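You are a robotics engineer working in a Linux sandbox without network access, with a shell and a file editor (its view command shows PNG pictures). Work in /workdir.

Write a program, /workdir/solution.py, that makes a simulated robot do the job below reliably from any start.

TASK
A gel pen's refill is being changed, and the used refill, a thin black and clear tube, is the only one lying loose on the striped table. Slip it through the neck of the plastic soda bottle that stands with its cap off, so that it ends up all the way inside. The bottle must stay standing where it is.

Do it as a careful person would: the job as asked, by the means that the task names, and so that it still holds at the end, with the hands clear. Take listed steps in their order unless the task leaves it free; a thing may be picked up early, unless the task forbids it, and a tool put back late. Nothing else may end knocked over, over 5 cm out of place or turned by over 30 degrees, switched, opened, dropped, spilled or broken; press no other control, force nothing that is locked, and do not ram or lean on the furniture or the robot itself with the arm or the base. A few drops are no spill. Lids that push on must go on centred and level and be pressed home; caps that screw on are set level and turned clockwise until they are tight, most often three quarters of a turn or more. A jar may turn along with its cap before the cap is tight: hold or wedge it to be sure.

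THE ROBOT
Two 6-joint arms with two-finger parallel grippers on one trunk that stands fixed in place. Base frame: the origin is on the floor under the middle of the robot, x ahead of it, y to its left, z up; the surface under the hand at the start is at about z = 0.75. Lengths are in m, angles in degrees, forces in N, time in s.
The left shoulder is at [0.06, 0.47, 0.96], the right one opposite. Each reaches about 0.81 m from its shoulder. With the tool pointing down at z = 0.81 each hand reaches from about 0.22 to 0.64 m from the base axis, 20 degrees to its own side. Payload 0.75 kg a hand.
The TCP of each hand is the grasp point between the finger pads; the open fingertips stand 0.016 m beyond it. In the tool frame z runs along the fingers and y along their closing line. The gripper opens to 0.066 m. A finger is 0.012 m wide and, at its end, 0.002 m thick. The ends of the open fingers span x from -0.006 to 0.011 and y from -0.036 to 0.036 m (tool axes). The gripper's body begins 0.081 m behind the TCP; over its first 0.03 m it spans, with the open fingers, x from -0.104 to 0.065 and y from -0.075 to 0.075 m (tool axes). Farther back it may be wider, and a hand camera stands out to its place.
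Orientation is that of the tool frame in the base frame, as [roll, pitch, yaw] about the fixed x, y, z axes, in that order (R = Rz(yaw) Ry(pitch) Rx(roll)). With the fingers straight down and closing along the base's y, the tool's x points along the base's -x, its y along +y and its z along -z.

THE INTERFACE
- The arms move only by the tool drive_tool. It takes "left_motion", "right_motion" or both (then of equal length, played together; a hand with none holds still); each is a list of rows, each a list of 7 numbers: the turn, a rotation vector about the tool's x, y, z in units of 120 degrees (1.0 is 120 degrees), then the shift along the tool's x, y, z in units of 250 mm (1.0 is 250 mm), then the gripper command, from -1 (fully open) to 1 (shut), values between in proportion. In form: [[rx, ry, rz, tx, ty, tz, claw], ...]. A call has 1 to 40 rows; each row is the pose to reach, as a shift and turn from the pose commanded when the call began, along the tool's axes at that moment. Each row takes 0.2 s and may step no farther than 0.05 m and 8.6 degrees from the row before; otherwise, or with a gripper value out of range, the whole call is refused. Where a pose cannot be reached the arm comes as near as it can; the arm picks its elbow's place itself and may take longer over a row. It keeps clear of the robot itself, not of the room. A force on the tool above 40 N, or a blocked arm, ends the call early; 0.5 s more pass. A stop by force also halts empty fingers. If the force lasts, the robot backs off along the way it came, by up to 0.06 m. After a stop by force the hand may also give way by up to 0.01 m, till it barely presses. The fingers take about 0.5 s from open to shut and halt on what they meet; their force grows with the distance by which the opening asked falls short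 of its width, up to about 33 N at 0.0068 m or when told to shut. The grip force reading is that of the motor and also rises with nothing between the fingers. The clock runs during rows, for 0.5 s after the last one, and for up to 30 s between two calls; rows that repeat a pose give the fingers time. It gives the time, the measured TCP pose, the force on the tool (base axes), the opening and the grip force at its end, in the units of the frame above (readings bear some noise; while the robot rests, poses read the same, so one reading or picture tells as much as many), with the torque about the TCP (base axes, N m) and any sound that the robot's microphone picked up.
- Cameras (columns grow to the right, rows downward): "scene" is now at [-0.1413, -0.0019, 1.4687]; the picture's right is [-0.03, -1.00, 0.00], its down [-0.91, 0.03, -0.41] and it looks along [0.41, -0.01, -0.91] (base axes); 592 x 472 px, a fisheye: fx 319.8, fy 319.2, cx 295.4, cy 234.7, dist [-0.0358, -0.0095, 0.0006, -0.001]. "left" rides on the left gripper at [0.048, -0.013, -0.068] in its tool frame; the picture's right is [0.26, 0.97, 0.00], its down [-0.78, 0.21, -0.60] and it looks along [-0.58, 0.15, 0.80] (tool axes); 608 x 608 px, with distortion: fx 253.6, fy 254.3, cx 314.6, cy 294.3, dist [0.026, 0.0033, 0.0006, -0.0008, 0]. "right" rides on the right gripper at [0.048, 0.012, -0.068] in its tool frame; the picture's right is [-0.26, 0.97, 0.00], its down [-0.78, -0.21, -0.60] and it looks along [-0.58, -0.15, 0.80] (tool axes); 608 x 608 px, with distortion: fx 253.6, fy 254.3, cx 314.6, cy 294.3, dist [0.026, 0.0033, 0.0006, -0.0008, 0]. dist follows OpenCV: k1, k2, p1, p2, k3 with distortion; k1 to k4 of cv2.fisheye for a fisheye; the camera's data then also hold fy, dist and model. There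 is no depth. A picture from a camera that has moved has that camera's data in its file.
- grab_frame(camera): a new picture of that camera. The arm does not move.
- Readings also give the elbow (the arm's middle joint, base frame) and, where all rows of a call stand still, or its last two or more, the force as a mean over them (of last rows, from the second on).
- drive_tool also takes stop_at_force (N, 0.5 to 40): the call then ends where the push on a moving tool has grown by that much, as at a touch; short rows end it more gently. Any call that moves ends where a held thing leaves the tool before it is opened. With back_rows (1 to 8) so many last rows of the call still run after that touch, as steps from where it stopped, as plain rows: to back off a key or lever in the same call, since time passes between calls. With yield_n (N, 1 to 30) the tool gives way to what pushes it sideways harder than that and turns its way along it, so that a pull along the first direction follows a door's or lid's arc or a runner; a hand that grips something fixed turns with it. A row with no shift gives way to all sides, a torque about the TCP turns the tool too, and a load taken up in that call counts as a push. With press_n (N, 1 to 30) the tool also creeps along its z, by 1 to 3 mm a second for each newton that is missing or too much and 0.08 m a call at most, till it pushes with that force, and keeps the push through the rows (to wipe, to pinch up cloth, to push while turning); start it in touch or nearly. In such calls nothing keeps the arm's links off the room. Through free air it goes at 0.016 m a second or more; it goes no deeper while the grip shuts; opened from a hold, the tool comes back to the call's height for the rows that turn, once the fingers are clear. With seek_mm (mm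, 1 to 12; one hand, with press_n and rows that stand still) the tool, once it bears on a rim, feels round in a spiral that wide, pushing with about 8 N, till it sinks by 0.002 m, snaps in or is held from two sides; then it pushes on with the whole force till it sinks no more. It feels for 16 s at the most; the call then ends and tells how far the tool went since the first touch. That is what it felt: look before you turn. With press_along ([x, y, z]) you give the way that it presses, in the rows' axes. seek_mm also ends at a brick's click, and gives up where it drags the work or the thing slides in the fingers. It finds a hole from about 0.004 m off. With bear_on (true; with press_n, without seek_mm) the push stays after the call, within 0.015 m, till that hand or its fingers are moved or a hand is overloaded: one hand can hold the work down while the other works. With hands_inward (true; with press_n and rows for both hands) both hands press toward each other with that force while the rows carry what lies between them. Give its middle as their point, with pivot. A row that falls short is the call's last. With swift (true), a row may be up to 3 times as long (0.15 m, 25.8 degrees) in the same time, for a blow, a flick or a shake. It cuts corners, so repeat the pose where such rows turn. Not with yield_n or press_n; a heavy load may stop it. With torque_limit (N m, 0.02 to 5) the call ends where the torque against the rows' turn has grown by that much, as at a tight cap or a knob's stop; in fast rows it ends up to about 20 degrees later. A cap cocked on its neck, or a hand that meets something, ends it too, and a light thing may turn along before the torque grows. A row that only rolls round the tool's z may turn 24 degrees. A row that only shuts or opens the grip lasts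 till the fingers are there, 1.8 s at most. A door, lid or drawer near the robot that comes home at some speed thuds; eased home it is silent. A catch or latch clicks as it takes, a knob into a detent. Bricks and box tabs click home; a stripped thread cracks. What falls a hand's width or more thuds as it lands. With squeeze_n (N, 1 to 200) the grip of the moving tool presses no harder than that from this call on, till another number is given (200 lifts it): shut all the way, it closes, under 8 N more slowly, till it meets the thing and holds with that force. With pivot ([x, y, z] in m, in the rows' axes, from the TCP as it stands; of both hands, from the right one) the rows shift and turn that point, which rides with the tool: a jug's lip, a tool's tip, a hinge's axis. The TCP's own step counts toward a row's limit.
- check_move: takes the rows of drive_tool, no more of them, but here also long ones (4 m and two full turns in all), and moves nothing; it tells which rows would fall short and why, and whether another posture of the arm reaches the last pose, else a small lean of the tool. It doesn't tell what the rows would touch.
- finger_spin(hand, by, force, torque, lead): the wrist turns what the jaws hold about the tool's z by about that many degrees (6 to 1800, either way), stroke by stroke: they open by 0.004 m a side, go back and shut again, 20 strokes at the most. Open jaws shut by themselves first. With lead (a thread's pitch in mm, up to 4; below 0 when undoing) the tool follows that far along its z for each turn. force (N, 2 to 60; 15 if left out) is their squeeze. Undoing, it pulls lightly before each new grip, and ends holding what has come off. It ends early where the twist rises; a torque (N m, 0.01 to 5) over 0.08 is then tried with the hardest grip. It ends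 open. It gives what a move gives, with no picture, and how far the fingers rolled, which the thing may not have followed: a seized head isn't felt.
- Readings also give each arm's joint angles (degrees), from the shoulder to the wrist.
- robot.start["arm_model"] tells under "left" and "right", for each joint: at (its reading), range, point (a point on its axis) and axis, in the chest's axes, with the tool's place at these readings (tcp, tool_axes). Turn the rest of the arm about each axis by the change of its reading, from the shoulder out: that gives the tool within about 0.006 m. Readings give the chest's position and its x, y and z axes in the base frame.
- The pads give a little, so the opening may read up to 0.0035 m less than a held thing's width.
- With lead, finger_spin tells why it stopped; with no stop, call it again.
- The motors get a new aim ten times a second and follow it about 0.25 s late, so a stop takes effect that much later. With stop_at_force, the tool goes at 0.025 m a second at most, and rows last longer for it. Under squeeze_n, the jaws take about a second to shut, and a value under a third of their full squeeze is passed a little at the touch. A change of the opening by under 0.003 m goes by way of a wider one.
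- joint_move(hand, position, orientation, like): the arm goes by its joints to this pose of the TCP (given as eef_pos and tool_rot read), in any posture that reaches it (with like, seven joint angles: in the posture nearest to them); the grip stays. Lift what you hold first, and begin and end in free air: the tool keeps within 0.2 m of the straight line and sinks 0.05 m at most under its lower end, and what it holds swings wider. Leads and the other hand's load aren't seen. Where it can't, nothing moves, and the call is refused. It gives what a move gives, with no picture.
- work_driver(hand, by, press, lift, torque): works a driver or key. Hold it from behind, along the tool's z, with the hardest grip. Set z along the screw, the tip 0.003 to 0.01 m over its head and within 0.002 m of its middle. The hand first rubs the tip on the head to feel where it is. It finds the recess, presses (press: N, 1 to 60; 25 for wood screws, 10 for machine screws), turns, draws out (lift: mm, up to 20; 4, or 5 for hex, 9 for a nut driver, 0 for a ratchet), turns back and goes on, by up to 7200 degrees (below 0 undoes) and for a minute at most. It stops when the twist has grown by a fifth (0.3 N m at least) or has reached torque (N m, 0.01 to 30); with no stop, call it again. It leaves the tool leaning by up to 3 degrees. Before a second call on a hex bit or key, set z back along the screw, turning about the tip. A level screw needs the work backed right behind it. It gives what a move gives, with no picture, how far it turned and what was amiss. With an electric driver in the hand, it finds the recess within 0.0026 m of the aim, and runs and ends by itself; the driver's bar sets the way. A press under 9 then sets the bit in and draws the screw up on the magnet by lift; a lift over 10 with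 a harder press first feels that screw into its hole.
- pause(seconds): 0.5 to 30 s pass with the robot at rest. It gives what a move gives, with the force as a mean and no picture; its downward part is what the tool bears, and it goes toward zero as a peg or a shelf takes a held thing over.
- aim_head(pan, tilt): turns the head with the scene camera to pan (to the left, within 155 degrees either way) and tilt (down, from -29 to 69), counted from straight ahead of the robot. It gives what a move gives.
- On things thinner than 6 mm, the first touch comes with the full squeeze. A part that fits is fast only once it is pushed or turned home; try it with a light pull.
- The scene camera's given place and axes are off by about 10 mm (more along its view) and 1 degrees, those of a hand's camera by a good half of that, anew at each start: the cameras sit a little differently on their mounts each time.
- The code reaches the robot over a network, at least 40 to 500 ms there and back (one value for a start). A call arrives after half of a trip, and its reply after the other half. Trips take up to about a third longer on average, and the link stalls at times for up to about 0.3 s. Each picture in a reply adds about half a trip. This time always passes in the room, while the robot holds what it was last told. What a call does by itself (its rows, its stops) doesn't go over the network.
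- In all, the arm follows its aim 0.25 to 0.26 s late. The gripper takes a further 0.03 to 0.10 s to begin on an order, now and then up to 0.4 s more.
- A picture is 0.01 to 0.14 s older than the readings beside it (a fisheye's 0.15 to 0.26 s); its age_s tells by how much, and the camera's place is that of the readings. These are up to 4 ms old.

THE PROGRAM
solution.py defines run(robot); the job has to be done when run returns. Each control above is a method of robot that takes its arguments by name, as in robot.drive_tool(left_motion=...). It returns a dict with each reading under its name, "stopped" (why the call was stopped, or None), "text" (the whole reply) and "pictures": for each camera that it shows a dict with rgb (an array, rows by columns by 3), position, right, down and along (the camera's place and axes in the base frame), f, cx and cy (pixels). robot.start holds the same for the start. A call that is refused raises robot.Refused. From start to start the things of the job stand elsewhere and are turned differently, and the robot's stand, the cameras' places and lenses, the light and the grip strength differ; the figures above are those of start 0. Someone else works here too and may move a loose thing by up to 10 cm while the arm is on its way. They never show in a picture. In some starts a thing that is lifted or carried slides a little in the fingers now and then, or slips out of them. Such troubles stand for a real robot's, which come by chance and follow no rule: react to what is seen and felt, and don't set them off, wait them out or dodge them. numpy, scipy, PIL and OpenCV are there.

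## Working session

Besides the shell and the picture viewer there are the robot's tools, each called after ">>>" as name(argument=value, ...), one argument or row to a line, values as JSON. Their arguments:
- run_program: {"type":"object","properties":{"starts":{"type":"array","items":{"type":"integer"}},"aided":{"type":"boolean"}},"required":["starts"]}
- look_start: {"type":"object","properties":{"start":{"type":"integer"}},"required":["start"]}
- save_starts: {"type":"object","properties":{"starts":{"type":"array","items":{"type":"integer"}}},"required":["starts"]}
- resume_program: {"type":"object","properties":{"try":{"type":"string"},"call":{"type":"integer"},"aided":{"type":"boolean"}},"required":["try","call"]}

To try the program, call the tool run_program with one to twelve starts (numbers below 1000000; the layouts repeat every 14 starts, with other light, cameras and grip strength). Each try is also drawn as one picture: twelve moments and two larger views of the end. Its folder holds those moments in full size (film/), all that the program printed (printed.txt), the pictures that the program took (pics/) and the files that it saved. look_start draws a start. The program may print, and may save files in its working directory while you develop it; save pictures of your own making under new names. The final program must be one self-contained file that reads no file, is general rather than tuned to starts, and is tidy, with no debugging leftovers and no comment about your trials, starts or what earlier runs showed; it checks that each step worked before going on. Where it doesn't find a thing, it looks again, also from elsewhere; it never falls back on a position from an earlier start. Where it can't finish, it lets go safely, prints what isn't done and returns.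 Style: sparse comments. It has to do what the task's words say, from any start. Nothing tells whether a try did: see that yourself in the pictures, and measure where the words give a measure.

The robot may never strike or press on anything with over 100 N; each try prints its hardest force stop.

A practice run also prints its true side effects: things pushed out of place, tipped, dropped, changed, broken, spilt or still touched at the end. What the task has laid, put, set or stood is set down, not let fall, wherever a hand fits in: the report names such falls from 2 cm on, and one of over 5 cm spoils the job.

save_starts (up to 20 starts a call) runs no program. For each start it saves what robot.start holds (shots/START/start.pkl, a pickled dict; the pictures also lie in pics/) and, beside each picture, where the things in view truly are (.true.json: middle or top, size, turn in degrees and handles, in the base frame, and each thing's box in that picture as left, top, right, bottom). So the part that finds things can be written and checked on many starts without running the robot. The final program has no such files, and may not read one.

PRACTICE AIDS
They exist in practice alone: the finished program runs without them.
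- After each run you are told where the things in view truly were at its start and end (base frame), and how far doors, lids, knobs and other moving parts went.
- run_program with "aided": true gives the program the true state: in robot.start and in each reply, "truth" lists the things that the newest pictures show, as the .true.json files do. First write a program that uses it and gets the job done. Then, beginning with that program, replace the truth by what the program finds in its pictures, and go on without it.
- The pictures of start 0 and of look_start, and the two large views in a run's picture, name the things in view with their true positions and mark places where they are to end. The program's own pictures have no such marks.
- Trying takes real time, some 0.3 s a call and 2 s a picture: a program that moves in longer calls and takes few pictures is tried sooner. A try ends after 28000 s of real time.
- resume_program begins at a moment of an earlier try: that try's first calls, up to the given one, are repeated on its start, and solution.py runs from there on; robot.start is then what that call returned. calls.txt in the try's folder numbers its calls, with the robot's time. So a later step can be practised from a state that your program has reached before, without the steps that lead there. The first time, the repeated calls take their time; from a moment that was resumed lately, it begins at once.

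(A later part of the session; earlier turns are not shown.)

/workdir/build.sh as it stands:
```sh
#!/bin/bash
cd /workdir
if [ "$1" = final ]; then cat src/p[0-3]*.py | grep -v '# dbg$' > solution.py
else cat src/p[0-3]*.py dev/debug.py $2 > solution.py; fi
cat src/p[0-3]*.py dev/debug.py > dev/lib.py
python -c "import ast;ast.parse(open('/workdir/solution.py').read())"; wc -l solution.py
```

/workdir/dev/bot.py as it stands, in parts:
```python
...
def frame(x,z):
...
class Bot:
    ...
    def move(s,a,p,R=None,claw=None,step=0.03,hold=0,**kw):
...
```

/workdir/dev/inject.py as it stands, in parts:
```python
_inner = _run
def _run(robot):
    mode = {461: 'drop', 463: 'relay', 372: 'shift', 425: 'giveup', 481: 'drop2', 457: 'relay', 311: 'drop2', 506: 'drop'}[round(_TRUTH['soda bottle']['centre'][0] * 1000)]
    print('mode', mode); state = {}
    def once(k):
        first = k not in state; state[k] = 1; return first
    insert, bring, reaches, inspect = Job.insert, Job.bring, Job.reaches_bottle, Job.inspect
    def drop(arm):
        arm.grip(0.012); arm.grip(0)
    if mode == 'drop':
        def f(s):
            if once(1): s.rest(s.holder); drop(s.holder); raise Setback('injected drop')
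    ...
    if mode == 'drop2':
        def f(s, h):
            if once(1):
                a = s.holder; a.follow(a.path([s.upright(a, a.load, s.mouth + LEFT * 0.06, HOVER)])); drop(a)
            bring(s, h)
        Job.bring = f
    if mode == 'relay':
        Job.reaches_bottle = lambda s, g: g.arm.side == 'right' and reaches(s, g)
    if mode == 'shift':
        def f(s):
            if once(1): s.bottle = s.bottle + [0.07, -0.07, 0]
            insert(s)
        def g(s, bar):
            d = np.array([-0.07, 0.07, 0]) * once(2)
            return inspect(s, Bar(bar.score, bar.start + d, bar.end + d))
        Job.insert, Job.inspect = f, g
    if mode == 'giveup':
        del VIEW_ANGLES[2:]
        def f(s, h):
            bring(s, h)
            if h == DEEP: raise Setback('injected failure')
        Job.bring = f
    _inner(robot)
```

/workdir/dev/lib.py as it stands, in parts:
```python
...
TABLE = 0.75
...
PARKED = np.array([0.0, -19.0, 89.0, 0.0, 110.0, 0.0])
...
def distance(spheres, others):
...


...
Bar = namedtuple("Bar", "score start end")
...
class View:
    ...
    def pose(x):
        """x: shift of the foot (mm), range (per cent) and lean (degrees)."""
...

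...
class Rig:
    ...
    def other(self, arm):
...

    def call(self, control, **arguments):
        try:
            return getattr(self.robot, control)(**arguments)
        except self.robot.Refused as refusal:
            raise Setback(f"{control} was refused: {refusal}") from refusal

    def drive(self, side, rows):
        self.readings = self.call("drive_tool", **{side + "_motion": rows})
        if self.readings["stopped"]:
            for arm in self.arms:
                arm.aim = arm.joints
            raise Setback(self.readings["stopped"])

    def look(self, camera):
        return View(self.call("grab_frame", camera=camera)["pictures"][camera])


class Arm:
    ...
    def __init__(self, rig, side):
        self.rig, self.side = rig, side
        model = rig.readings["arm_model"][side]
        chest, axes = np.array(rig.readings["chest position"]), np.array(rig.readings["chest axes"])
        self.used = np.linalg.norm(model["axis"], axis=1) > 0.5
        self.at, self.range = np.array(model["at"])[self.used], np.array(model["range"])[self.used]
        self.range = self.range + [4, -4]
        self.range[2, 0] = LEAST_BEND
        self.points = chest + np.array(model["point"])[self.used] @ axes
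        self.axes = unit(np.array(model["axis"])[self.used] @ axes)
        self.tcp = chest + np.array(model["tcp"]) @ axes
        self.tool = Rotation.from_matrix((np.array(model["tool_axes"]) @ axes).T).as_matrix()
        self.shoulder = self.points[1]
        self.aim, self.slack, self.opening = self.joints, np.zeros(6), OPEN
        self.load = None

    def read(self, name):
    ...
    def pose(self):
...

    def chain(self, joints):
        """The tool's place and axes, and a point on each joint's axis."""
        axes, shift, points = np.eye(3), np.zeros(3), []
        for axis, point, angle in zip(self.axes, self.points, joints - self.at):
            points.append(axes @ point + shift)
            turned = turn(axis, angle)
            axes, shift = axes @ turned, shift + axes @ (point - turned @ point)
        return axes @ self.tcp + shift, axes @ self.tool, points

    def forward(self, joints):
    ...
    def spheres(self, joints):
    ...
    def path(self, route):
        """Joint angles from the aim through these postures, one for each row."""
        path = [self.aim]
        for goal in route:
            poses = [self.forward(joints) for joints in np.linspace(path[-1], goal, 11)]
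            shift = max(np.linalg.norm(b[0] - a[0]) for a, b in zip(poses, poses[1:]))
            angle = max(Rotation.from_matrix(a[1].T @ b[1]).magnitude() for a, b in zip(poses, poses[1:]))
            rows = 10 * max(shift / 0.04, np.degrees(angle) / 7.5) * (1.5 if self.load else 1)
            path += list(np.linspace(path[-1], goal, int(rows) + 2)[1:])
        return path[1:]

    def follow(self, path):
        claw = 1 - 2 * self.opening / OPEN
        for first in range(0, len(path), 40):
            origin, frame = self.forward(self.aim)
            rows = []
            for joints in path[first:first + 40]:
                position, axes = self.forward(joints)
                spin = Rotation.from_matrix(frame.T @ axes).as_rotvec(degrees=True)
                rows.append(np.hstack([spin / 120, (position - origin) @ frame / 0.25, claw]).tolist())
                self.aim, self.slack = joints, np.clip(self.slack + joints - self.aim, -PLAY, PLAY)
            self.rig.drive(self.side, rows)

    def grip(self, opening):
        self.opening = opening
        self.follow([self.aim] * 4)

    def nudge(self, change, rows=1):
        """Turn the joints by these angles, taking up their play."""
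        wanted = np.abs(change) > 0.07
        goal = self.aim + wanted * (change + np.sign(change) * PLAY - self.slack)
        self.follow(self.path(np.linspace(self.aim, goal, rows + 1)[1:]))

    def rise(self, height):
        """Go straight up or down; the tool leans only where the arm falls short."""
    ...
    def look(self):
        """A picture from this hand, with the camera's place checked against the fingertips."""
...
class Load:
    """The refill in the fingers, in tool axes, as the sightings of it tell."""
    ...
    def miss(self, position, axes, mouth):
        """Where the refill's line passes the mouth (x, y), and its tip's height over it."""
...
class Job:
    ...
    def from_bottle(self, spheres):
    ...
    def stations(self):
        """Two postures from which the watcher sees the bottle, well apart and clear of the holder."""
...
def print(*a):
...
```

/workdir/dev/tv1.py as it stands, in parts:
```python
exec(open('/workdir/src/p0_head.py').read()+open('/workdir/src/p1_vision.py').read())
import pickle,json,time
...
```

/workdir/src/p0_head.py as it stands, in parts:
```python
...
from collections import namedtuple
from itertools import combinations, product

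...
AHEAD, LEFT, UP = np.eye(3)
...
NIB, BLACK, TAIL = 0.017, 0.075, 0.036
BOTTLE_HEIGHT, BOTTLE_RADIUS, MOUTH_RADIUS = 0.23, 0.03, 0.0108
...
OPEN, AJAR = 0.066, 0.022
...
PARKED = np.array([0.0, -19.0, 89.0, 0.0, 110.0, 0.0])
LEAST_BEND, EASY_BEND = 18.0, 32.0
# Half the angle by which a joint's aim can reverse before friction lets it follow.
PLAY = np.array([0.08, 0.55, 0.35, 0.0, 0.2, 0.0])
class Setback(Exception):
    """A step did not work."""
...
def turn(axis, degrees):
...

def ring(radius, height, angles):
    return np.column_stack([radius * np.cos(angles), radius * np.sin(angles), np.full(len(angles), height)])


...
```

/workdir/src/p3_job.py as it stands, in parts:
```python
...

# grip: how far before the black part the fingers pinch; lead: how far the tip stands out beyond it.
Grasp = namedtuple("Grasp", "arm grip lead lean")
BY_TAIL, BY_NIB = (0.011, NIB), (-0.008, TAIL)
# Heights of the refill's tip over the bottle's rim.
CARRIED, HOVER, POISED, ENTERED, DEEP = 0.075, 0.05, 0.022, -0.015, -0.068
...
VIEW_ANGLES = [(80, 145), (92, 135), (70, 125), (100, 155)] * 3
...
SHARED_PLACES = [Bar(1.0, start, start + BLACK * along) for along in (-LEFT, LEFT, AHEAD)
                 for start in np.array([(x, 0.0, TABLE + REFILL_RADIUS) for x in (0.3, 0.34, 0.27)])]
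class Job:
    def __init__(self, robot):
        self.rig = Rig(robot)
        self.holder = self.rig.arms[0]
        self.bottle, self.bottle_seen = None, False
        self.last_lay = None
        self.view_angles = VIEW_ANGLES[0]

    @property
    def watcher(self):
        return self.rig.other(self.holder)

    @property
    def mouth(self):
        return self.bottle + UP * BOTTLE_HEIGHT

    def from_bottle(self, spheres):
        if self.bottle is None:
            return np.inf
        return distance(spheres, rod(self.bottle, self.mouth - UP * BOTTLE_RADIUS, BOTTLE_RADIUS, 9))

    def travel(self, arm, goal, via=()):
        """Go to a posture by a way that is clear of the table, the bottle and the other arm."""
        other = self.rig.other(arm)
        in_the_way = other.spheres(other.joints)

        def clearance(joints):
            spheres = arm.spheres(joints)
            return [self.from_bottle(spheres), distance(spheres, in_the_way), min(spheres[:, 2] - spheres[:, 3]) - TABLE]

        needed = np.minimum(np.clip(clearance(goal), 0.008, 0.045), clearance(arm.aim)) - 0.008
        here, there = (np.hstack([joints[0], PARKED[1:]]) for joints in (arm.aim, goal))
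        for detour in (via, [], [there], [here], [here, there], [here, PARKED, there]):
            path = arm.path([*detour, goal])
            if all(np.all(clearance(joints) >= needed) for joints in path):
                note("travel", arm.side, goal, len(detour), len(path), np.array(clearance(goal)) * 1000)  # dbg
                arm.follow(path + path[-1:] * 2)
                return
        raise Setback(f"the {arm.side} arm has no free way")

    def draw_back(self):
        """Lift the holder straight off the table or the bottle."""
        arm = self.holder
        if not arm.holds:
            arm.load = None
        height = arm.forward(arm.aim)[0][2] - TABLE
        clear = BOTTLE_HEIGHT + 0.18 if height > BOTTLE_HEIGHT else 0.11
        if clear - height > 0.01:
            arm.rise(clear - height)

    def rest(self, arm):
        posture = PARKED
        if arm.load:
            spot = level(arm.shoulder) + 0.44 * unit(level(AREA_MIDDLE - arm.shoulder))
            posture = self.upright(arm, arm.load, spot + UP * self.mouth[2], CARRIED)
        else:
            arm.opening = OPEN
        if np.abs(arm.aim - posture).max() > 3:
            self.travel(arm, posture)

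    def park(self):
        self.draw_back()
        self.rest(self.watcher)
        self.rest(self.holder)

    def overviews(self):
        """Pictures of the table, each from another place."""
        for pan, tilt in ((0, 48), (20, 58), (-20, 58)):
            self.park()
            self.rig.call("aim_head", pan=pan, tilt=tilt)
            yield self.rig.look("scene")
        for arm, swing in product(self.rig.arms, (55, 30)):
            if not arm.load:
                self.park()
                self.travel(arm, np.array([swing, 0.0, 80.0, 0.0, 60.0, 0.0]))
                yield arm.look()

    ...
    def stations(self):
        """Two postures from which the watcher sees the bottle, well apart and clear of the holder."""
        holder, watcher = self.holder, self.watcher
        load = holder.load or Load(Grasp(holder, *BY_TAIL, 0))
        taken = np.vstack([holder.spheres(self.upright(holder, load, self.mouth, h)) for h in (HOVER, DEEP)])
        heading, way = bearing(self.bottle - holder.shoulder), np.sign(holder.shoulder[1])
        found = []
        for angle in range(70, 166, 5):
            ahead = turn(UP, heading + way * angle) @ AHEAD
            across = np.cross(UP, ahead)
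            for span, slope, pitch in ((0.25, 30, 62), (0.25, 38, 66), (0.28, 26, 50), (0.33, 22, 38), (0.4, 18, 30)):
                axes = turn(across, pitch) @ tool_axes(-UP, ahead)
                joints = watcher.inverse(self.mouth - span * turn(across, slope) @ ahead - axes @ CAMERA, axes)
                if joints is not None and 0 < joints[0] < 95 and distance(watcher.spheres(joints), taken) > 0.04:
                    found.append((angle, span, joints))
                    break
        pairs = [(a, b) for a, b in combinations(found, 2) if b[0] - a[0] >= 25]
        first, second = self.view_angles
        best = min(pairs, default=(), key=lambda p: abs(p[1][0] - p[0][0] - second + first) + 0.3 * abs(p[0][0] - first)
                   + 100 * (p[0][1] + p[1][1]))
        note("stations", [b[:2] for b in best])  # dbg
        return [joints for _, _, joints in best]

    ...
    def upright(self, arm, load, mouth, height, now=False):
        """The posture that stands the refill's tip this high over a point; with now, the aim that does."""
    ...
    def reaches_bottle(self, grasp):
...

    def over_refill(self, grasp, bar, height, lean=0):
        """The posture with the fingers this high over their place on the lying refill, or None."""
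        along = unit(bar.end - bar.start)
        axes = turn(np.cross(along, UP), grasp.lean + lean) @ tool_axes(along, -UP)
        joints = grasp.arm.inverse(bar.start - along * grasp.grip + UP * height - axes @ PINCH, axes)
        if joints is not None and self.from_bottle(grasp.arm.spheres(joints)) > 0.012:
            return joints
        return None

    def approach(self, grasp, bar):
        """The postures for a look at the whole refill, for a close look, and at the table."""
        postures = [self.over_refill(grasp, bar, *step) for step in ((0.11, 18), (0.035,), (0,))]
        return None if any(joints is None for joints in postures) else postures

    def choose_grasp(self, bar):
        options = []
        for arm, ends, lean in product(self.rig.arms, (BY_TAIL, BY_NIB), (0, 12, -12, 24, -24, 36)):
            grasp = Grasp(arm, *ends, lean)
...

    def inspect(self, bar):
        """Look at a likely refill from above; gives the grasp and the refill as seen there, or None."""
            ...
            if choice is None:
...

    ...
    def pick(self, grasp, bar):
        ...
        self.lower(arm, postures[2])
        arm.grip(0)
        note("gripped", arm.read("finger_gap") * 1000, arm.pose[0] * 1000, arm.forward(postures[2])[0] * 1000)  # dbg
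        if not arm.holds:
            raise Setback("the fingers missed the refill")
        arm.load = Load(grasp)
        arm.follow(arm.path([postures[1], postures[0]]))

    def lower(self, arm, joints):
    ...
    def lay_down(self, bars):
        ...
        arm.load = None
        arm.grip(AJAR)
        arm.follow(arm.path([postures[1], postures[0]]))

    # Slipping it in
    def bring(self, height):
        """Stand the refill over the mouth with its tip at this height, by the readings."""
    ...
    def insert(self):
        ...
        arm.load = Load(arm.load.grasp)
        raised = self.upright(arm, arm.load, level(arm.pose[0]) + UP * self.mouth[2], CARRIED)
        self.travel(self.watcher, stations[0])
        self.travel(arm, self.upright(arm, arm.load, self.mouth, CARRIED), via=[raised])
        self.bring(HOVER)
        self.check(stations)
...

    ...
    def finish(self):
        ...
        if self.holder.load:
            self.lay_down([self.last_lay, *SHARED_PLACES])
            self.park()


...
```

```bash
cd /workdir; grep -E "TRUTH|grasp|seen|near|gripped|TEXT|travel|PRINT|sight|stations" runs/008_start31/notes.txt | cut -c1-230 | awk 'NR>16' | head -36; echo; grep -E "TRUTH|grasp|seen|near|gripped|TEXT|travel|PRINT|sight|stations" runs/008_start33/notes.txt | cut -c1-150 | sed -n '14,34p'; echo;  grep -E "TRUTH|cand|grasp|seen|near|gripped|TEXT" runs/008_start37/notes.txt | cut -c1-150 | sed -n '9,18p'
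```

```text
#27 travel left [ 51.  -21.8 131.2   0.  -19.4  -0. ] 0 33 [242.  503.4 302.5]
#28 TRUTH old refill 396.00 230.00 753.00 -29.00 90
#29 TEXT heard: thud, thud
#30 PRINT Setback: injected drop.
#30 travel left [  0. -19.  89.   0. 110.   0.] 0 14 [545.3 785.4 399.9]
#31 stations ((90 0.25) (135 0.25))
#31 travel right [ 49.6  -8.5 102.7  -7.9  58.9  17. ] 0 10 [142.5 526.5 301. ]
#33 travel right [  0. -19.  89.   0. 110.   0.] 0 10 [387.8 782.4 399.9]
#36 grasp left (0.01 0.02 0) [429.4 255.  752.5] [393.4 192.1 752.5]
#36 travel left [19.6 23.2 96.3 19.6 65.1 70.7] 0 11 [283.3 668.2 109.2]
#38 seen 0.86 [409.6 257.  752.5] [371.4 199.6 752.5]
#38 travel left [ 29.4  26.5 105.5   0.1  47.9  85.7] 0 3 [261.6 662.3  35. ]
#40 near 0.86 [409.3 253.5 752.5] [366.4 192.  752.5]
#51 gripped 4.00 [416.  264.9 765.4] [417.3 264.9 766. ]
#51 TRUTH old refill 394.00 229.00 865.00 54.00 71
#52 stations ((90 0.25) (135 0.25))
#52 travel right [ 49.6  -8.5 102.7  -7.9  58.9  17. ] 0 10 [142.5 364.2 301. ]
#52 TRUTH old refill 394.00 229.00 867.00 55.00 71
#53 travel left [55.  25.  73.7  0.  -8.7 -0. ] 1 42 [ 72.5  49.  302.5]
#54 TEXT left hand out of reach, approached as far as the arm can: row 22 (row 22: the arm can't take that pose from this posture; short by 0.012 m and 4.0 degrees)
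#68 sight 0 0.99 46.00 [89.1  0.1 13.2] [ 1.   -0.    0.03] [ -7.2  -2.4 175.5] TRUE c-b [-37.  78.] tilt 159 yaw 144.0 tip 175 btilt 0
#68 travel right [ 21.8   4.5  87.5  24.5  73.9 -62.2] 0 7 [142.5 144.6 301. ]
#70 sight 1 0.99 61.50 [89.5  6.  14. ] [ 1.   -0.09  0.02] [-15.1  -9.2 173.9] TRUE c-b [-37.  78.] tilt 159 yaw 144.0 tip 174 btilt 0
#83 sight 1 0.99 70.00 [90.   6.6 14.1] [ 1.   -0.09  0.02] [  8.9   1.4 162.5] TRUE c-b [-25.  87.] tilt 158 yaw 147.0 tip 163 btilt 0
#83 travel right [ 49.6  -8.5 102.7  -7.9  58.9  17. ] 0 7 [142.5  99.7 301. ]
#85 sight 0 0.99 46.00 [90.   6.8 14. ] [ 1.   -0.07  0.01] [ 10.6   2.9 164.7] TRUE c-b [-25.  86.] tilt 158 yaw 147.0 tip 165 btilt 0
#98 sight 0 0.99 74.50 [89.2  5.8 14.5] [ 1.   -0.08  0.01] [ -0.9   0.1 119. ] TRUE c-b [-14.  99.] tilt 151 yaw 150.0 tip 120 btilt 0
#98 travel right [ 21.8   4.5  87.5  24.5  73.9 -62.2] 0 7 [142.5 165.3 301. ]
#100 sight 1 0.99 69.00 [88.6  7.2 14.8] [ 1.   -0.06  0.02] [  1.3   4.6 117.2] TRUE c-b [-13.  99.] tilt 151 yaw 150.0 tip 118 btilt 0
#113 sight 1 0.96 65.50 [87.5  9.  15.1] [ 1.   -0.05  0.02] [ 14.7   7.1 100. ] TRUE c-b [  4. 124.] tilt 142 yaw 155.0 tip 102 btilt 0
#113 travel right [ 49.6  -8.5 102.7  -7.9  58.9  17. ] 0 7 [142.5 141.9 301. ]
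#115 sight 0 0.99 74.50 [82.7  7.  15.8] [ 1.   -0.06  0.02] [ 14.4   3.3 105.2] TRUE c-b [  4. 125.] tilt 142 yaw 155.0 tip 102 btilt 0
#128 sight 0 0.98 72.00 [83.3  6.7 15.9] [ 1.   -0.07  0.02] [-3.1 -3.9 95.7] TRUE c-b [ -3. 115.] tilt 141 yaw 154.0 tip 94 btilt 0
#128 travel right [ 21.8   4.5  87.5  24.5  73.9 -62.2] 0 7 [142.5 188.  301. ]
#130 sight 1 0.97 67.00 [83.3  7.4 16.1] [ 1.   -0.07  0.02] [-2.6 -4.8 96.4] TRUE c-b [ -3. 114.] tilt 141 yaw 154.0 tip 95 btilt 0
#130 PRINT Setback: the refill did not come into line with the neck.

#15 near 0.94 [429.5  64.7 752.5] [434.5 -10.2 752.5]
#24 TRUTH old refill 426.00 35.00 753.00 3.00 91
#25 gripped 3.80 [425.9  77.5 769.3] [428.5  78.6 766. ]
#25 TRUTH old refill 424.00 41.00 845.00 -47.00 74
#26 travel left [ 58.4  27.2  89.6  12.5  48.4 141.2] 0 6 [176.5 425.6 109.2]
#26 TRUTH old refill 297.00 -22.00 847.00 -131.00 74
#27 travel left [ 62.2  43.1  74.2   0.   62.6 152.2] 0 4 [173.8 415.1  35. ]
#27 TRUTH old refill 300.00 -26.00 780.00 179.00 89
#28 TRUTH old refill 297.00 -28.00 777.00 179.00 89
#29 TRUTH old refill 297.00 -29.00 773.00 180.00 89
#30 TRUTH old refill 297.00 -30.00 768.00 -179.00 89
#31 TRUTH old refill 297.00 -31.00 765.00 -179.00 89
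#32 TRUTH old refill 297.00 -31.00 762.00 -178.00 89
#33 TRUTH old refill 297.00 -32.00 760.00 -178.00 89
#34 TRUTH old refill 297.00 -32.00 757.00 -177.00 89
#35 TRUTH old refill 297.00 -31.00 754.00 -178.00 89
#39 TRUTH old refill 296.00 -32.00 753.00 -4.00 90
#41 travel left [  0. -19.  89.   0. 110.   0.] 0 16 [652.8 782.3 400. ]
#44 grasp right (0.01 0.02 0) [306.5 -16.1 752.5] [301.5 -89.9 752.5]
#44 travel right [ 64.7  60.4  28.1  -6.8 108.3 -22.7] 0 19 [185.2 315.3 109.2]
#46 seen 0.98 [297.7  -9.5 752.5] [287.4 -83.7 752.5]

#24 TRUTH old refill 433.00 137.00 864.00 -8.00 72
#29 TRUTH old refill 545.00 75.00 753.00 -63.00 90
#30 TEXT heard: thud, thud
#39 candidate 0.71 [570.   92.4 752.5] [505.2  60.  752.5]
#41 candidate 0.70 [569.8  92.4 752.5] [506.6  59.9 752.5]
#43 candidate 0.71 [571.   92.7 752.5] [506.   59.5 752.5]
#45 candidate 0.84 [604.6  80.2 752.5] [533.9  49.8 752.5]
#45 candidate 0.52 [ 565.7 -131.   752.5] [529.3 -84.5 752.5]
#48 candidate 0.65 [ 605.7 -322.7  752.5] [ 585.6 -410.5  752.5]
#48 grasp right (-0.01 0.04 0) [ 585.6 -410.5  752.5] [ 605.7 -322.7  752.5]
```

```bash
cd /workdir; python - <<'E'
import pickle,numpy as np,glob
L=pickle.load(open('runs/008_start31/log.pkl','rb'))
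for i in (52,53,54): print(i,len(list(L[i][1].values())[0]),L[i][2]['left_joint angles'],L[i][2]['stopped'])
print([k for k in L[53][2] if not k.startswith(('left','right'))]); print([l for l in L[53][2]['text'].splitlines() if not l.startswith(('left_','right_','chest','truth'))][:6])
m=[]
for d in glob.glob('runs/00[5-7]_start*'):
    L=pickle.load(open(d+'/log.pkl','rb'))
    m.append(max([abs(r['left_joint angles'][4]) for n,k,r in L if n=='drive_tool' and r['left_joint angles'][5]<25]))
print(np.sort(m))
E
grep -c "out of reach" runs/00[5-8]*/notes.txt | grep -v ":0"; grep -E "grasp|seen|near|gripped|TEXT|travel|PRINT|sight|stations" runs/008_start33/notes.txt | cut -c1-150 | sed -n '19,30p'
```

```text
52 12 [21.1, 23.0, 0.0, 99.5, 19.9, 65.2, 66.6] None
53 40 [27.6, -16.9, 0.0, 127.9, 8.8, 1.2, 10.7] None
54 4 [34.3, -11.4, 0.0, 125.5, 32.6, -5.0, -11.1] None
['stopped', 'text', 't', 'chest position', 'chest axes', 'head pan, tilt', 'truth', 'pictures']
['t: 102.4', "left hand out of reach, approached as far as the arm can: row 22 (row 22: the arm can't take that pose from this posture; short by 0.012 m and 4.0 degrees)", "left joints allow a turn about the tool's z of: [250.0, -280.0]", 'head pan, tilt: [0.0, 48.0]']
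[1.1 1.1 1.1 1.2 1.2 1.3 1.5 1.6 1.6 1.8 1.9 2.1 2.6 2.8 3.1 3.5 3.7 4.
 4.2 4.9 5.6 5.6 5.8 6.3 8.6 9.5]
runs/008_start31/notes.txt:260
#46 seen 0.98 [297.7  -9.5 752.5] [287.4 -83.7 752.5]
#46 travel right [ 63.2  46.4  67.9  -0.   65.8 -19. ] 0 3 [172.9 385.5  35. ]
#48 near 0.97 [297.6  -9.2 752.5] [286.8 -83.4 752.5]
#63 gripped 3.60 [300.4  11.5 765.2] [299.6   4.7 766. ]
#64 stations ((70 0.28) (125 0.33))
#64 PRINT Setback: the left arm has no free way.
#64 travel right [ 51.1 -21.8 131.2   0.  -19.4  -0.1] 0 23 [154.8 500.3 302.5]
#65 stations ((75 0.28) (115 0.28))
#65 PRINT Setback: the left arm has no free way.
#65 stations ((70 0.28) (125 0.33))
#65 PRINT Setback: the left arm has no free way.
#65 stations ((70 0.28) (125 0.33))
```

```bash
cd /workdir/dev; cat > t6.py <<'E'
from lib import *
import lib,pickle
from builtins import print
class R: pass
L=pickle.load(open('../runs/008_start33/log.pkl','rb'))
r=R(); r.start=L[0][2]; j=Job(r); j.rig.readings=L[64][2]; j.holder=j.rig.arms[1]; j.bottle=np.array([.46,-.21,TABLE])
w=j.watcher; o=j.holder.spheres(j.holder.joints)
for st in j.stations():
    print(st,w.forward(st)[0])
    for q in np.linspace(PARKED,st,6): s=w.spheres(q); print('  ',j.from_bottle(s).round(3),distance(s,o).round(3),(s[:,2]-s[:,3]).min().round(3))
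E
python t6.py
```

```text
[ 72.18  39.18  35.45 -22.86  72.39  35.65] [ 0.32 -0.11  1.08]
   0.646 0.498 1.15
   0.571 0.433 1.147
   0.469 0.34 1.137
   0.348 0.221 1.119
   0.224 0.08 1.095
   0.173 -0.02 1.065
[ 34.15  44.57  27.86  45.18  80.97 -59.21] [0.49 0.01 1.1 ]
   0.646 0.498 1.15
   0.583 0.446 1.148
   0.503 0.387 1.14
   0.414 0.318 1.126
   0.319 0.245 1.107
   0.225 0.175 1.083
```

```bash
cd /workdir; cat > dev/ed.py <<'E'
class F:
    def __init__(s,p): s.p='/workdir/src/'+p; s.s=open(s.p).read()
    def sub(s,a,b):
        assert s.s.count(a)==1,(s.s.count(a),a); s.s=s.s.replace(a,b); return s
    def between(s,a,b,new):
        i=s.s.index(a); j=s.s.index(b,i) if b else len(s.s); s.s=s.s[:i]+new+s.s[j:]; return s
    def save(s): open(s.p,'w').write(s.s)
E
cd dev; python - <<'E'
from ed import F
f=F('p0_head.py')
f.sub('''LEAST_BEND, EASY_BEND = 18.0, 32.0
''','''WAITING = np.array([50.0, 15.0, 65.0, 0.0, 85.0, 0.0])
SWING_RANGE, LEAST_BEND, EASY_BEND = (-1.0, 95.0), 18.0, 32.0
''').save()
f=F('p2_arms.py')
f.between('    def drive(self, side, rows):','    def look(self, camera)','''    def move(self, arm, control, **arguments):
        """After a move that ends early, the poses commanded are known only roughly."""
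        self.readings = self.call(control, **arguments)
        stopped = self.readings["stopped"]
        if stopped or "out of reach" in self.readings["text"] or not arm.near_aim:
            for halted in self.arms if stopped else [arm]:
                halted.aim, halted.adrift = halted.joints, True
            raise Setback(stopped or f"the {arm.side} arm fell short")

''')
f.sub('''        self.range[2, 0] = LEAST_BEND
''','''        self.range[0], self.range[2, 0] = SWING_RANGE, LEAST_BEND
''')
f.sub('''        self.load = None
''','''        self.load, self.adrift = None, False
''')
f.sub('''    def chain(self''','''    @property
    def near_aim(self):
        shift, angle = apart(self.pose, self.forward(self.aim))
        return shift < 0.075 and angle < 10

    def chain(self''')
f.between('''            shift = max(np''','''            path += list''','''            shift, angle = np.max([apart(a, b) for a, b in zip(poses, poses[1:])], 0)
            rows = 10 * max(shift / 0.04, angle / 7.5) * (1.5 if self.load else 1)
''')
f.between('''            origin, frame = self.forward(self.aim)
            rows = []''','    def grip(','''            origin, frame = self.forward(self.aim)
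            rows = []
            for joints in path[first:first + 40]:
                position, axes = self.forward(joints)
                spin = Rotation.from_matrix(frame.T @ axes).as_rotvec(degrees=True)
                rows.append(np.hstack([spin / 120, (position - origin) @ frame / 0.25, claw]).tolist())
                self.aim, self.slack = joints, np.clip(self.slack + joints - self.aim, -PLAY, PLAY)
            self.rig.move(self, "drive_tool", **{self.side + "_motion": rows})

    def reset_aim(self, joints):
        """Command a nearby posture outright, so that the aim is known again."""
        position, axes = self.forward(joints)
        like = np.zeros(len(self.used))
        like[self.used] = self.aim = joints
        self.adrift = False
        self.rig.move(self, "joint_move", hand=self.side, position=position.tolist(), like=like.tolist(),
                      orientation=Rotation.from_matrix(axes).as_euler("xyz", degrees=True).tolist())

''')
f.between('    def call(self, control','    def look(self, camera)','''    def move(self, arm, control, **arguments):
        """After a move that ends early, the poses commanded are known only roughly."""
        try:
            self.readings = getattr(self.robot, control)(**arguments)
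            trouble = self.readings["stopped"]
            if not trouble and ("out of reach" in self.readings["text"] or not arm.near_aim):
                trouble = f"the {arm.side} arm fell short"
        except self.robot.Refused as refusal:
            trouble = f"{control} was refused: {refusal}"
        if trouble:
            for each in self.arms:
                each.aim, each.adrift = each.joints, True
            raise Setback(trouble)

''')
f.sub('self.call("grab_frame", camera=camera)','self.robot.grab_frame(camera=camera)')
f.save()
f=F('p0_head.py').sub('def ring(','''def apart(pose, other):
    return np.linalg.norm(other[0] - pose[0]), np.degrees(Rotation.from_matrix(pose[1].T @ other[1]).magnitude())


def ring(''').sub("from itertools","from contextlib import suppress\nfrom itertools").save()
f=F('p3_job.py')
f.sub('self.rig.call("aim_head", pan=pan, tilt=tilt)','self.rig.robot.aim_head(pan=pan, tilt=tilt)')
f.between('# grip: how far','BY_TAIL, BY_NIB','''# The fingers pinch `grip` before the black part, and the tip stands out `lead` beyond it.
# The hand tilts by `lean` degrees along the refill and by `cant` across it.
Grasp = namedtuple("Grasp", "arm grip lead lean cant", defaults=(0, 0))
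''')
f.sub("self.mouth - UP * BOTTLE_RADIUS, BOTTLE_RADIUS, 9)","self.mouth, BOTTLE_RADIUS, 10)")
f.sub("def travel(self, arm, goal, via=())","def travel(self, arm, goal)").sub("in (via, [], [there]","in ([], [there]")
f.between('    def rest(self','    def park(','''    def rest(self, arm):
        posture, arm.opening = (WAITING, 0) if arm.load else (PARKED, OPEN)
        if np.abs(arm.aim - posture).max() > 3:
            try:
                self.travel(arm, posture)
            except Setback:
                if not arm.adrift or arm.pose[0][2] < TABLE + BOTTLE_HEIGHT + 0.09:
                    raise
        if arm.adrift:
            arm.reset_aim(posture)

''')
f.sub("if joints is not None and 0 < joints[0] < 95 and distance","if joints is not None and distance")
f.sub("Grasp(holder, *BY_TAIL, 0)","Grasp(holder, *BY_TAIL)")
f.sub("def over_refill(self, grasp, bar, height, lean=0)","def over_refill(self, grasp, bar, height)")
f.sub("axes = turn(np.cross(along, UP), grasp.lean + lean) @","axes = turn(along, grasp.cant) @ turn(np.cross(along, UP), grasp.lean) @")
f.sub("postures = [self.over_refill(grasp, bar, *step) for step in ((0.11, 18), (0.035,), (0,))]",'''looking = grasp._replace(lean=max(grasp.lean, 18))
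        postures = [self.over_refill(looking, bar, 0.11), self.over_refill(grasp, bar, 0.035), self.over_refill(grasp, bar, 0)]''')
f.between('''        options = []
        for arm, ends''','    def inspect','''        serves = {arm: self.reaches_bottle(Grasp(arm, *BY_TAIL)) for arm in self.rig.arms}

        def cost(grasp):
            return (abs(grasp.lean) + 1.5 * abs(grasp.cant) + 8 * (grasp.lead == TAIL)
                    + 5 * (grasp.arm is not self.holder) + 30 * (not serves[grasp.arm]))

        options = product(self.rig.arms, (BY_TAIL, BY_NIB), (0, 12, -12, 24, -24, 36), (0, 10, -10, 20, -20))
        for grasp in sorted((Grasp(arm, *ends, lean, cant) for arm, ends, lean, cant in options), key=cost):
            turned = bar if grasp.lead == NIB else Bar(bar.score, bar.end, bar.start)
            if self.approach(grasp, turned):
                return grasp, turned
        return None

''')
f.sub('''        arm.grip(0)
''','''        if grasp.cant:
            arm.grip(AJAR / 2)
            arm.rise(-AJAR / 2 * np.radians(abs(grasp.cant)))
        arm.grip(0)
''')
f.sub('''        arm.load = Load(grasp)
        arm.follow(arm.path([postures[1], postures[0]]))
''','''        arm.load = Load(grasp._replace(cant=0))
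        self.park()
        if not arm.holds:
            raise Setback("the refill slipped out of the fingers")
''')
f.sub('''        arm.grip(AJAR)
        arm.follow(arm.path([postures[1], postures[0]]))
''','''        arm.grip(AJAR)
        self.park()
''')
f.sub('''            self.lay_down([self.last_lay, *SHARED_PLACES])
            self.park()
''','''            self.lay_down([self.last_lay, *SHARED_PLACES])
''')
f.between('        raised = self.upright','        self.bring(HOVER)','''        self.travel(arm, self.upright(arm, arm.load, self.mouth, CARRIED))
''')
f.sub('''        arm.load = None
        arm.grip(AJAR)

    def refill_is''','''        if arm.load.miss(*arm.pose, self.mouth)[2] > DEEP / 2:
            raise Setback("the refill did not go down into the neck")
        arm.load = None
        arm.grip(AJAR)

    def refill_is''')
f.save()
F('p0_head.py').sub("from contextlib import suppress\n","").save()
s=open('inject.py').read()
s=s.replace("    _inner(robot)",'''    if mode == 'shift':
        def f(s, h):
            if h == POISED and once(3):
                a = s.holder; a.rig.move(a, 'drive_tool', left_motion=[[0, 0, 0, -0.05 * k, 0, 0.1 * k, 1] for k in range(1, 12)])
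            bring(s, h)
        Job.bring = f
    _inner(robot)''').replace("    print('mode', mode)","    del VIEW_ANGLES[5:]\n    print('mode', mode)")
open('inject.py','w').write(s)
E
cd ..; ./build.sh dbg dev/inject.py; cd dev; python - <<'E'
from lib import *
import pickle
from builtins import print
class R: pass
r=R(); r.start=pickle.load(open('../shots/0/start.pkl','rb')); j=Job(r); a=j.holder; a.load=Load(Grasp(a,*BY_TAIL)); print(a.forward(WAITING)[0]*1000)
for b in ((.372,-.074),(.463,-.203),(.31,-.163),(.481,-.024),(.4,0.04)):
    j.bottle=np.array([*b,TABLE]); a.aim=WAITING
    print(b,np.array([j.from_bottle(a.spheres(q)) for q in a.path([j.upright(a,a.load,j.mouth,CARRIED)])][::2])*1000//1)
E
```

```text
1086 solution.py
[ 370.13  100.36 1093.54]
(0.372, -0.074) [133. 107.  90.  82.  61.  37.  26.  33.]
(0.463, -0.203) [259. 215. 176. 146. 125.  92.  56.  38.  42.]
(0.31, -0.163) [207. 171. 141. 118. 104.  68.  41.  35.]
(0.481, -0.024) [142. 112.  92.  74.  51.  29.  26.  42.]
(0.4, 0.04) [78. 65. 49. 31. 15. 13. 24. 42.]
```

>>> run_program(
  starts=[31,33,39,37],
  aided=true,
)

```text
start 31: the program ran to its end; ended at 176 s after 85 calls; force stops 0; side effects: none; picture: runs/009_start31/film.png
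truly, at the start (base frame, m): old refill middle [0.431, 0.086, 0.752], turned 0.0 degrees; soda bottle middle [0.461, -0.094, 0.865], turned 118.0 degrees
truly, at the end (base frame, m): old refill middle [0.446, -0.102, 0.818], turned 24.0 degrees; soda bottle middle [0.461, -0.094, 0.865], turned 118.0 degrees
truly, parts that move: case lid turns from 0 (shut) to 170 (open) degrees: -0 at the start, -0 to -0 on the way, -0 at the end; lower notebook cover turns from 0 (shut) to 178 (open) degrees: -0 at the start, -0 to -0 on the way, -0 at the end; upper notebook cover turns from 0 (shut) to 178 (open) degrees: -0 at the start, -0 to -0 on the way, -0 at the end
#1 mode drop
#30 Setback: injected drop.
#86 The refill is in the bottle.
calls 86 pics 19 cpu 12

start 33: the program ran to its end; ended at 17 s after 16 calls; force stops 0; side effects: none; picture: runs/009_start33/film.png
truly, at the start (base frame, m): old refill middle [0.431, 0.036, 0.752], turned 0.0 degrees; soda bottle middle [0.463, -0.203, 0.865], turned 3.0 degrees
truly, at the end (base frame, m): old refill middle [0.431, 0.036, 0.752], turned 0.0 degrees; soda bottle middle [0.463, -0.203, 0.865], turned 3.0 degrees
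#1 mode relay
#9 Setback: the right arm has no free way.
#11 Setback: the right arm has no free way.
#13 Setback: the right arm has no free way.
#15 Setback: the right arm has no free way.
#17 Setback: the right arm has no free way.
#17 Not done: the refill was not seen inside the bottle.
calls 17 pics 7 cpu 4

start 39: the program ran to its end; ended at 191 s after 86 calls; force stops 0; side effects: none; picture: runs/009_start39/film.png
truly, at the start (base frame, m): old refill middle [0.431, 0.086, 0.752], turned 0.0 degrees; soda bottle middle [0.372, -0.074, 0.865], turned -37.0 degrees
truly, at the end (base frame, m): old refill middle [0.372, -0.078, 0.815], turned -153.0 degrees; soda bottle middle [0.372, -0.074, 0.865], turned -37.0 degrees; wooden bead middle [0.5, 0.385, 0.771], turned 160.0 degrees; wooden bead middle [0.486, 0.358, 0.771], turned -90.0 degrees; wooden bead middle [0.495, 0.371, 0.771], turned 35.0 degrees; wooden bead middle [0.514, 0.378, 0.771], turned -175.0 degrees; wooden bead middle [0.5, 0.351, 0.771], turned -65.0 degrees; wooden bead middle [0.509, 0.364, 0.771], turned 60.0 degrees; case lid middle [0.534, 0.381, 0.779], turned to -0.0 degrees (shut 0.0, open 170.0)
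truly, parts that move: case lid turns from 0 (shut) to 170 (open) degrees: -0 at the start, -0 to -0 on the way, -0 at the end; upper notebook cover turns from 0 (shut) to 178 (open) degrees: -0 at the start, -0 to -0 on the way, -0 at the end; lower notebook cover turns from 0 (shut) to 178 (open) degrees: -0 at the start, -0 to -0 on the way, -0 at the end
#1 mode shift
#38 Setback: the bottle is not seen where it was.
#50 Setback: the left arm fell short.
#87 The refill is in the bottle.
calls 87 pics 20 cpu 13

start 37: the program ran to its end; ended at 225 s after 103 calls; force stops 0; side effects: none; picture: runs/009_start37/film.png
truly, at the start (base frame, m): old refill middle [0.431, 0.136, 0.752], turned 0.0 degrees; soda bottle middle [0.481, -0.024, 0.865], turned 66.0 degrees
truly, at the end (base frame, m): old refill middle [0.484, -0.04, 0.818], turned 58.0 degrees; soda bottle middle [0.481, -0.024, 0.865], turned 66.0 degrees; wooden bead middle [0.486, 0.408, 0.771], turned -90.0 degrees; wooden bead middle [0.495, 0.421, 0.771], turned 35.0 degrees; wooden bead middle [0.5, 0.435, 0.771], turned 160.0 degrees; wooden bead middle [0.5, 0.401, 0.771], turned -65.0 degrees; wooden bead middle [0.509, 0.414, 0.771], turned 60.0 degrees; wooden bead middle [0.514, 0.428, 0.771], turned -175.0 degrees; case lid middle [0.534, 0.431, 0.779], turned to -0.0 degrees (shut 0.0, open 170.0); wooden bead middle [0.515, 0.394, 0.771], turned -40.0 degrees
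truly, parts that move: case lid turns from 0 (shut) to 170 (open) degrees: -0 at the start, -0 to -0 on the way, -0 at the end; upper notebook cover turns from 0 (shut) to 178 (open) degrees: -0 at the start, -0 to -0 on the way, -0 at the end; lower notebook cover turns from 0 (shut) to 178 (open) degrees: -0 at the start, -0 to -0 on the way, -0 at the end
#1 mode drop2
#31 Setback: the refill slipped out of the fingers.
#70 Setback: the held refill was not seen.
#104 The refill is in the bottle.
calls 104 pics 23 cpu 15
```

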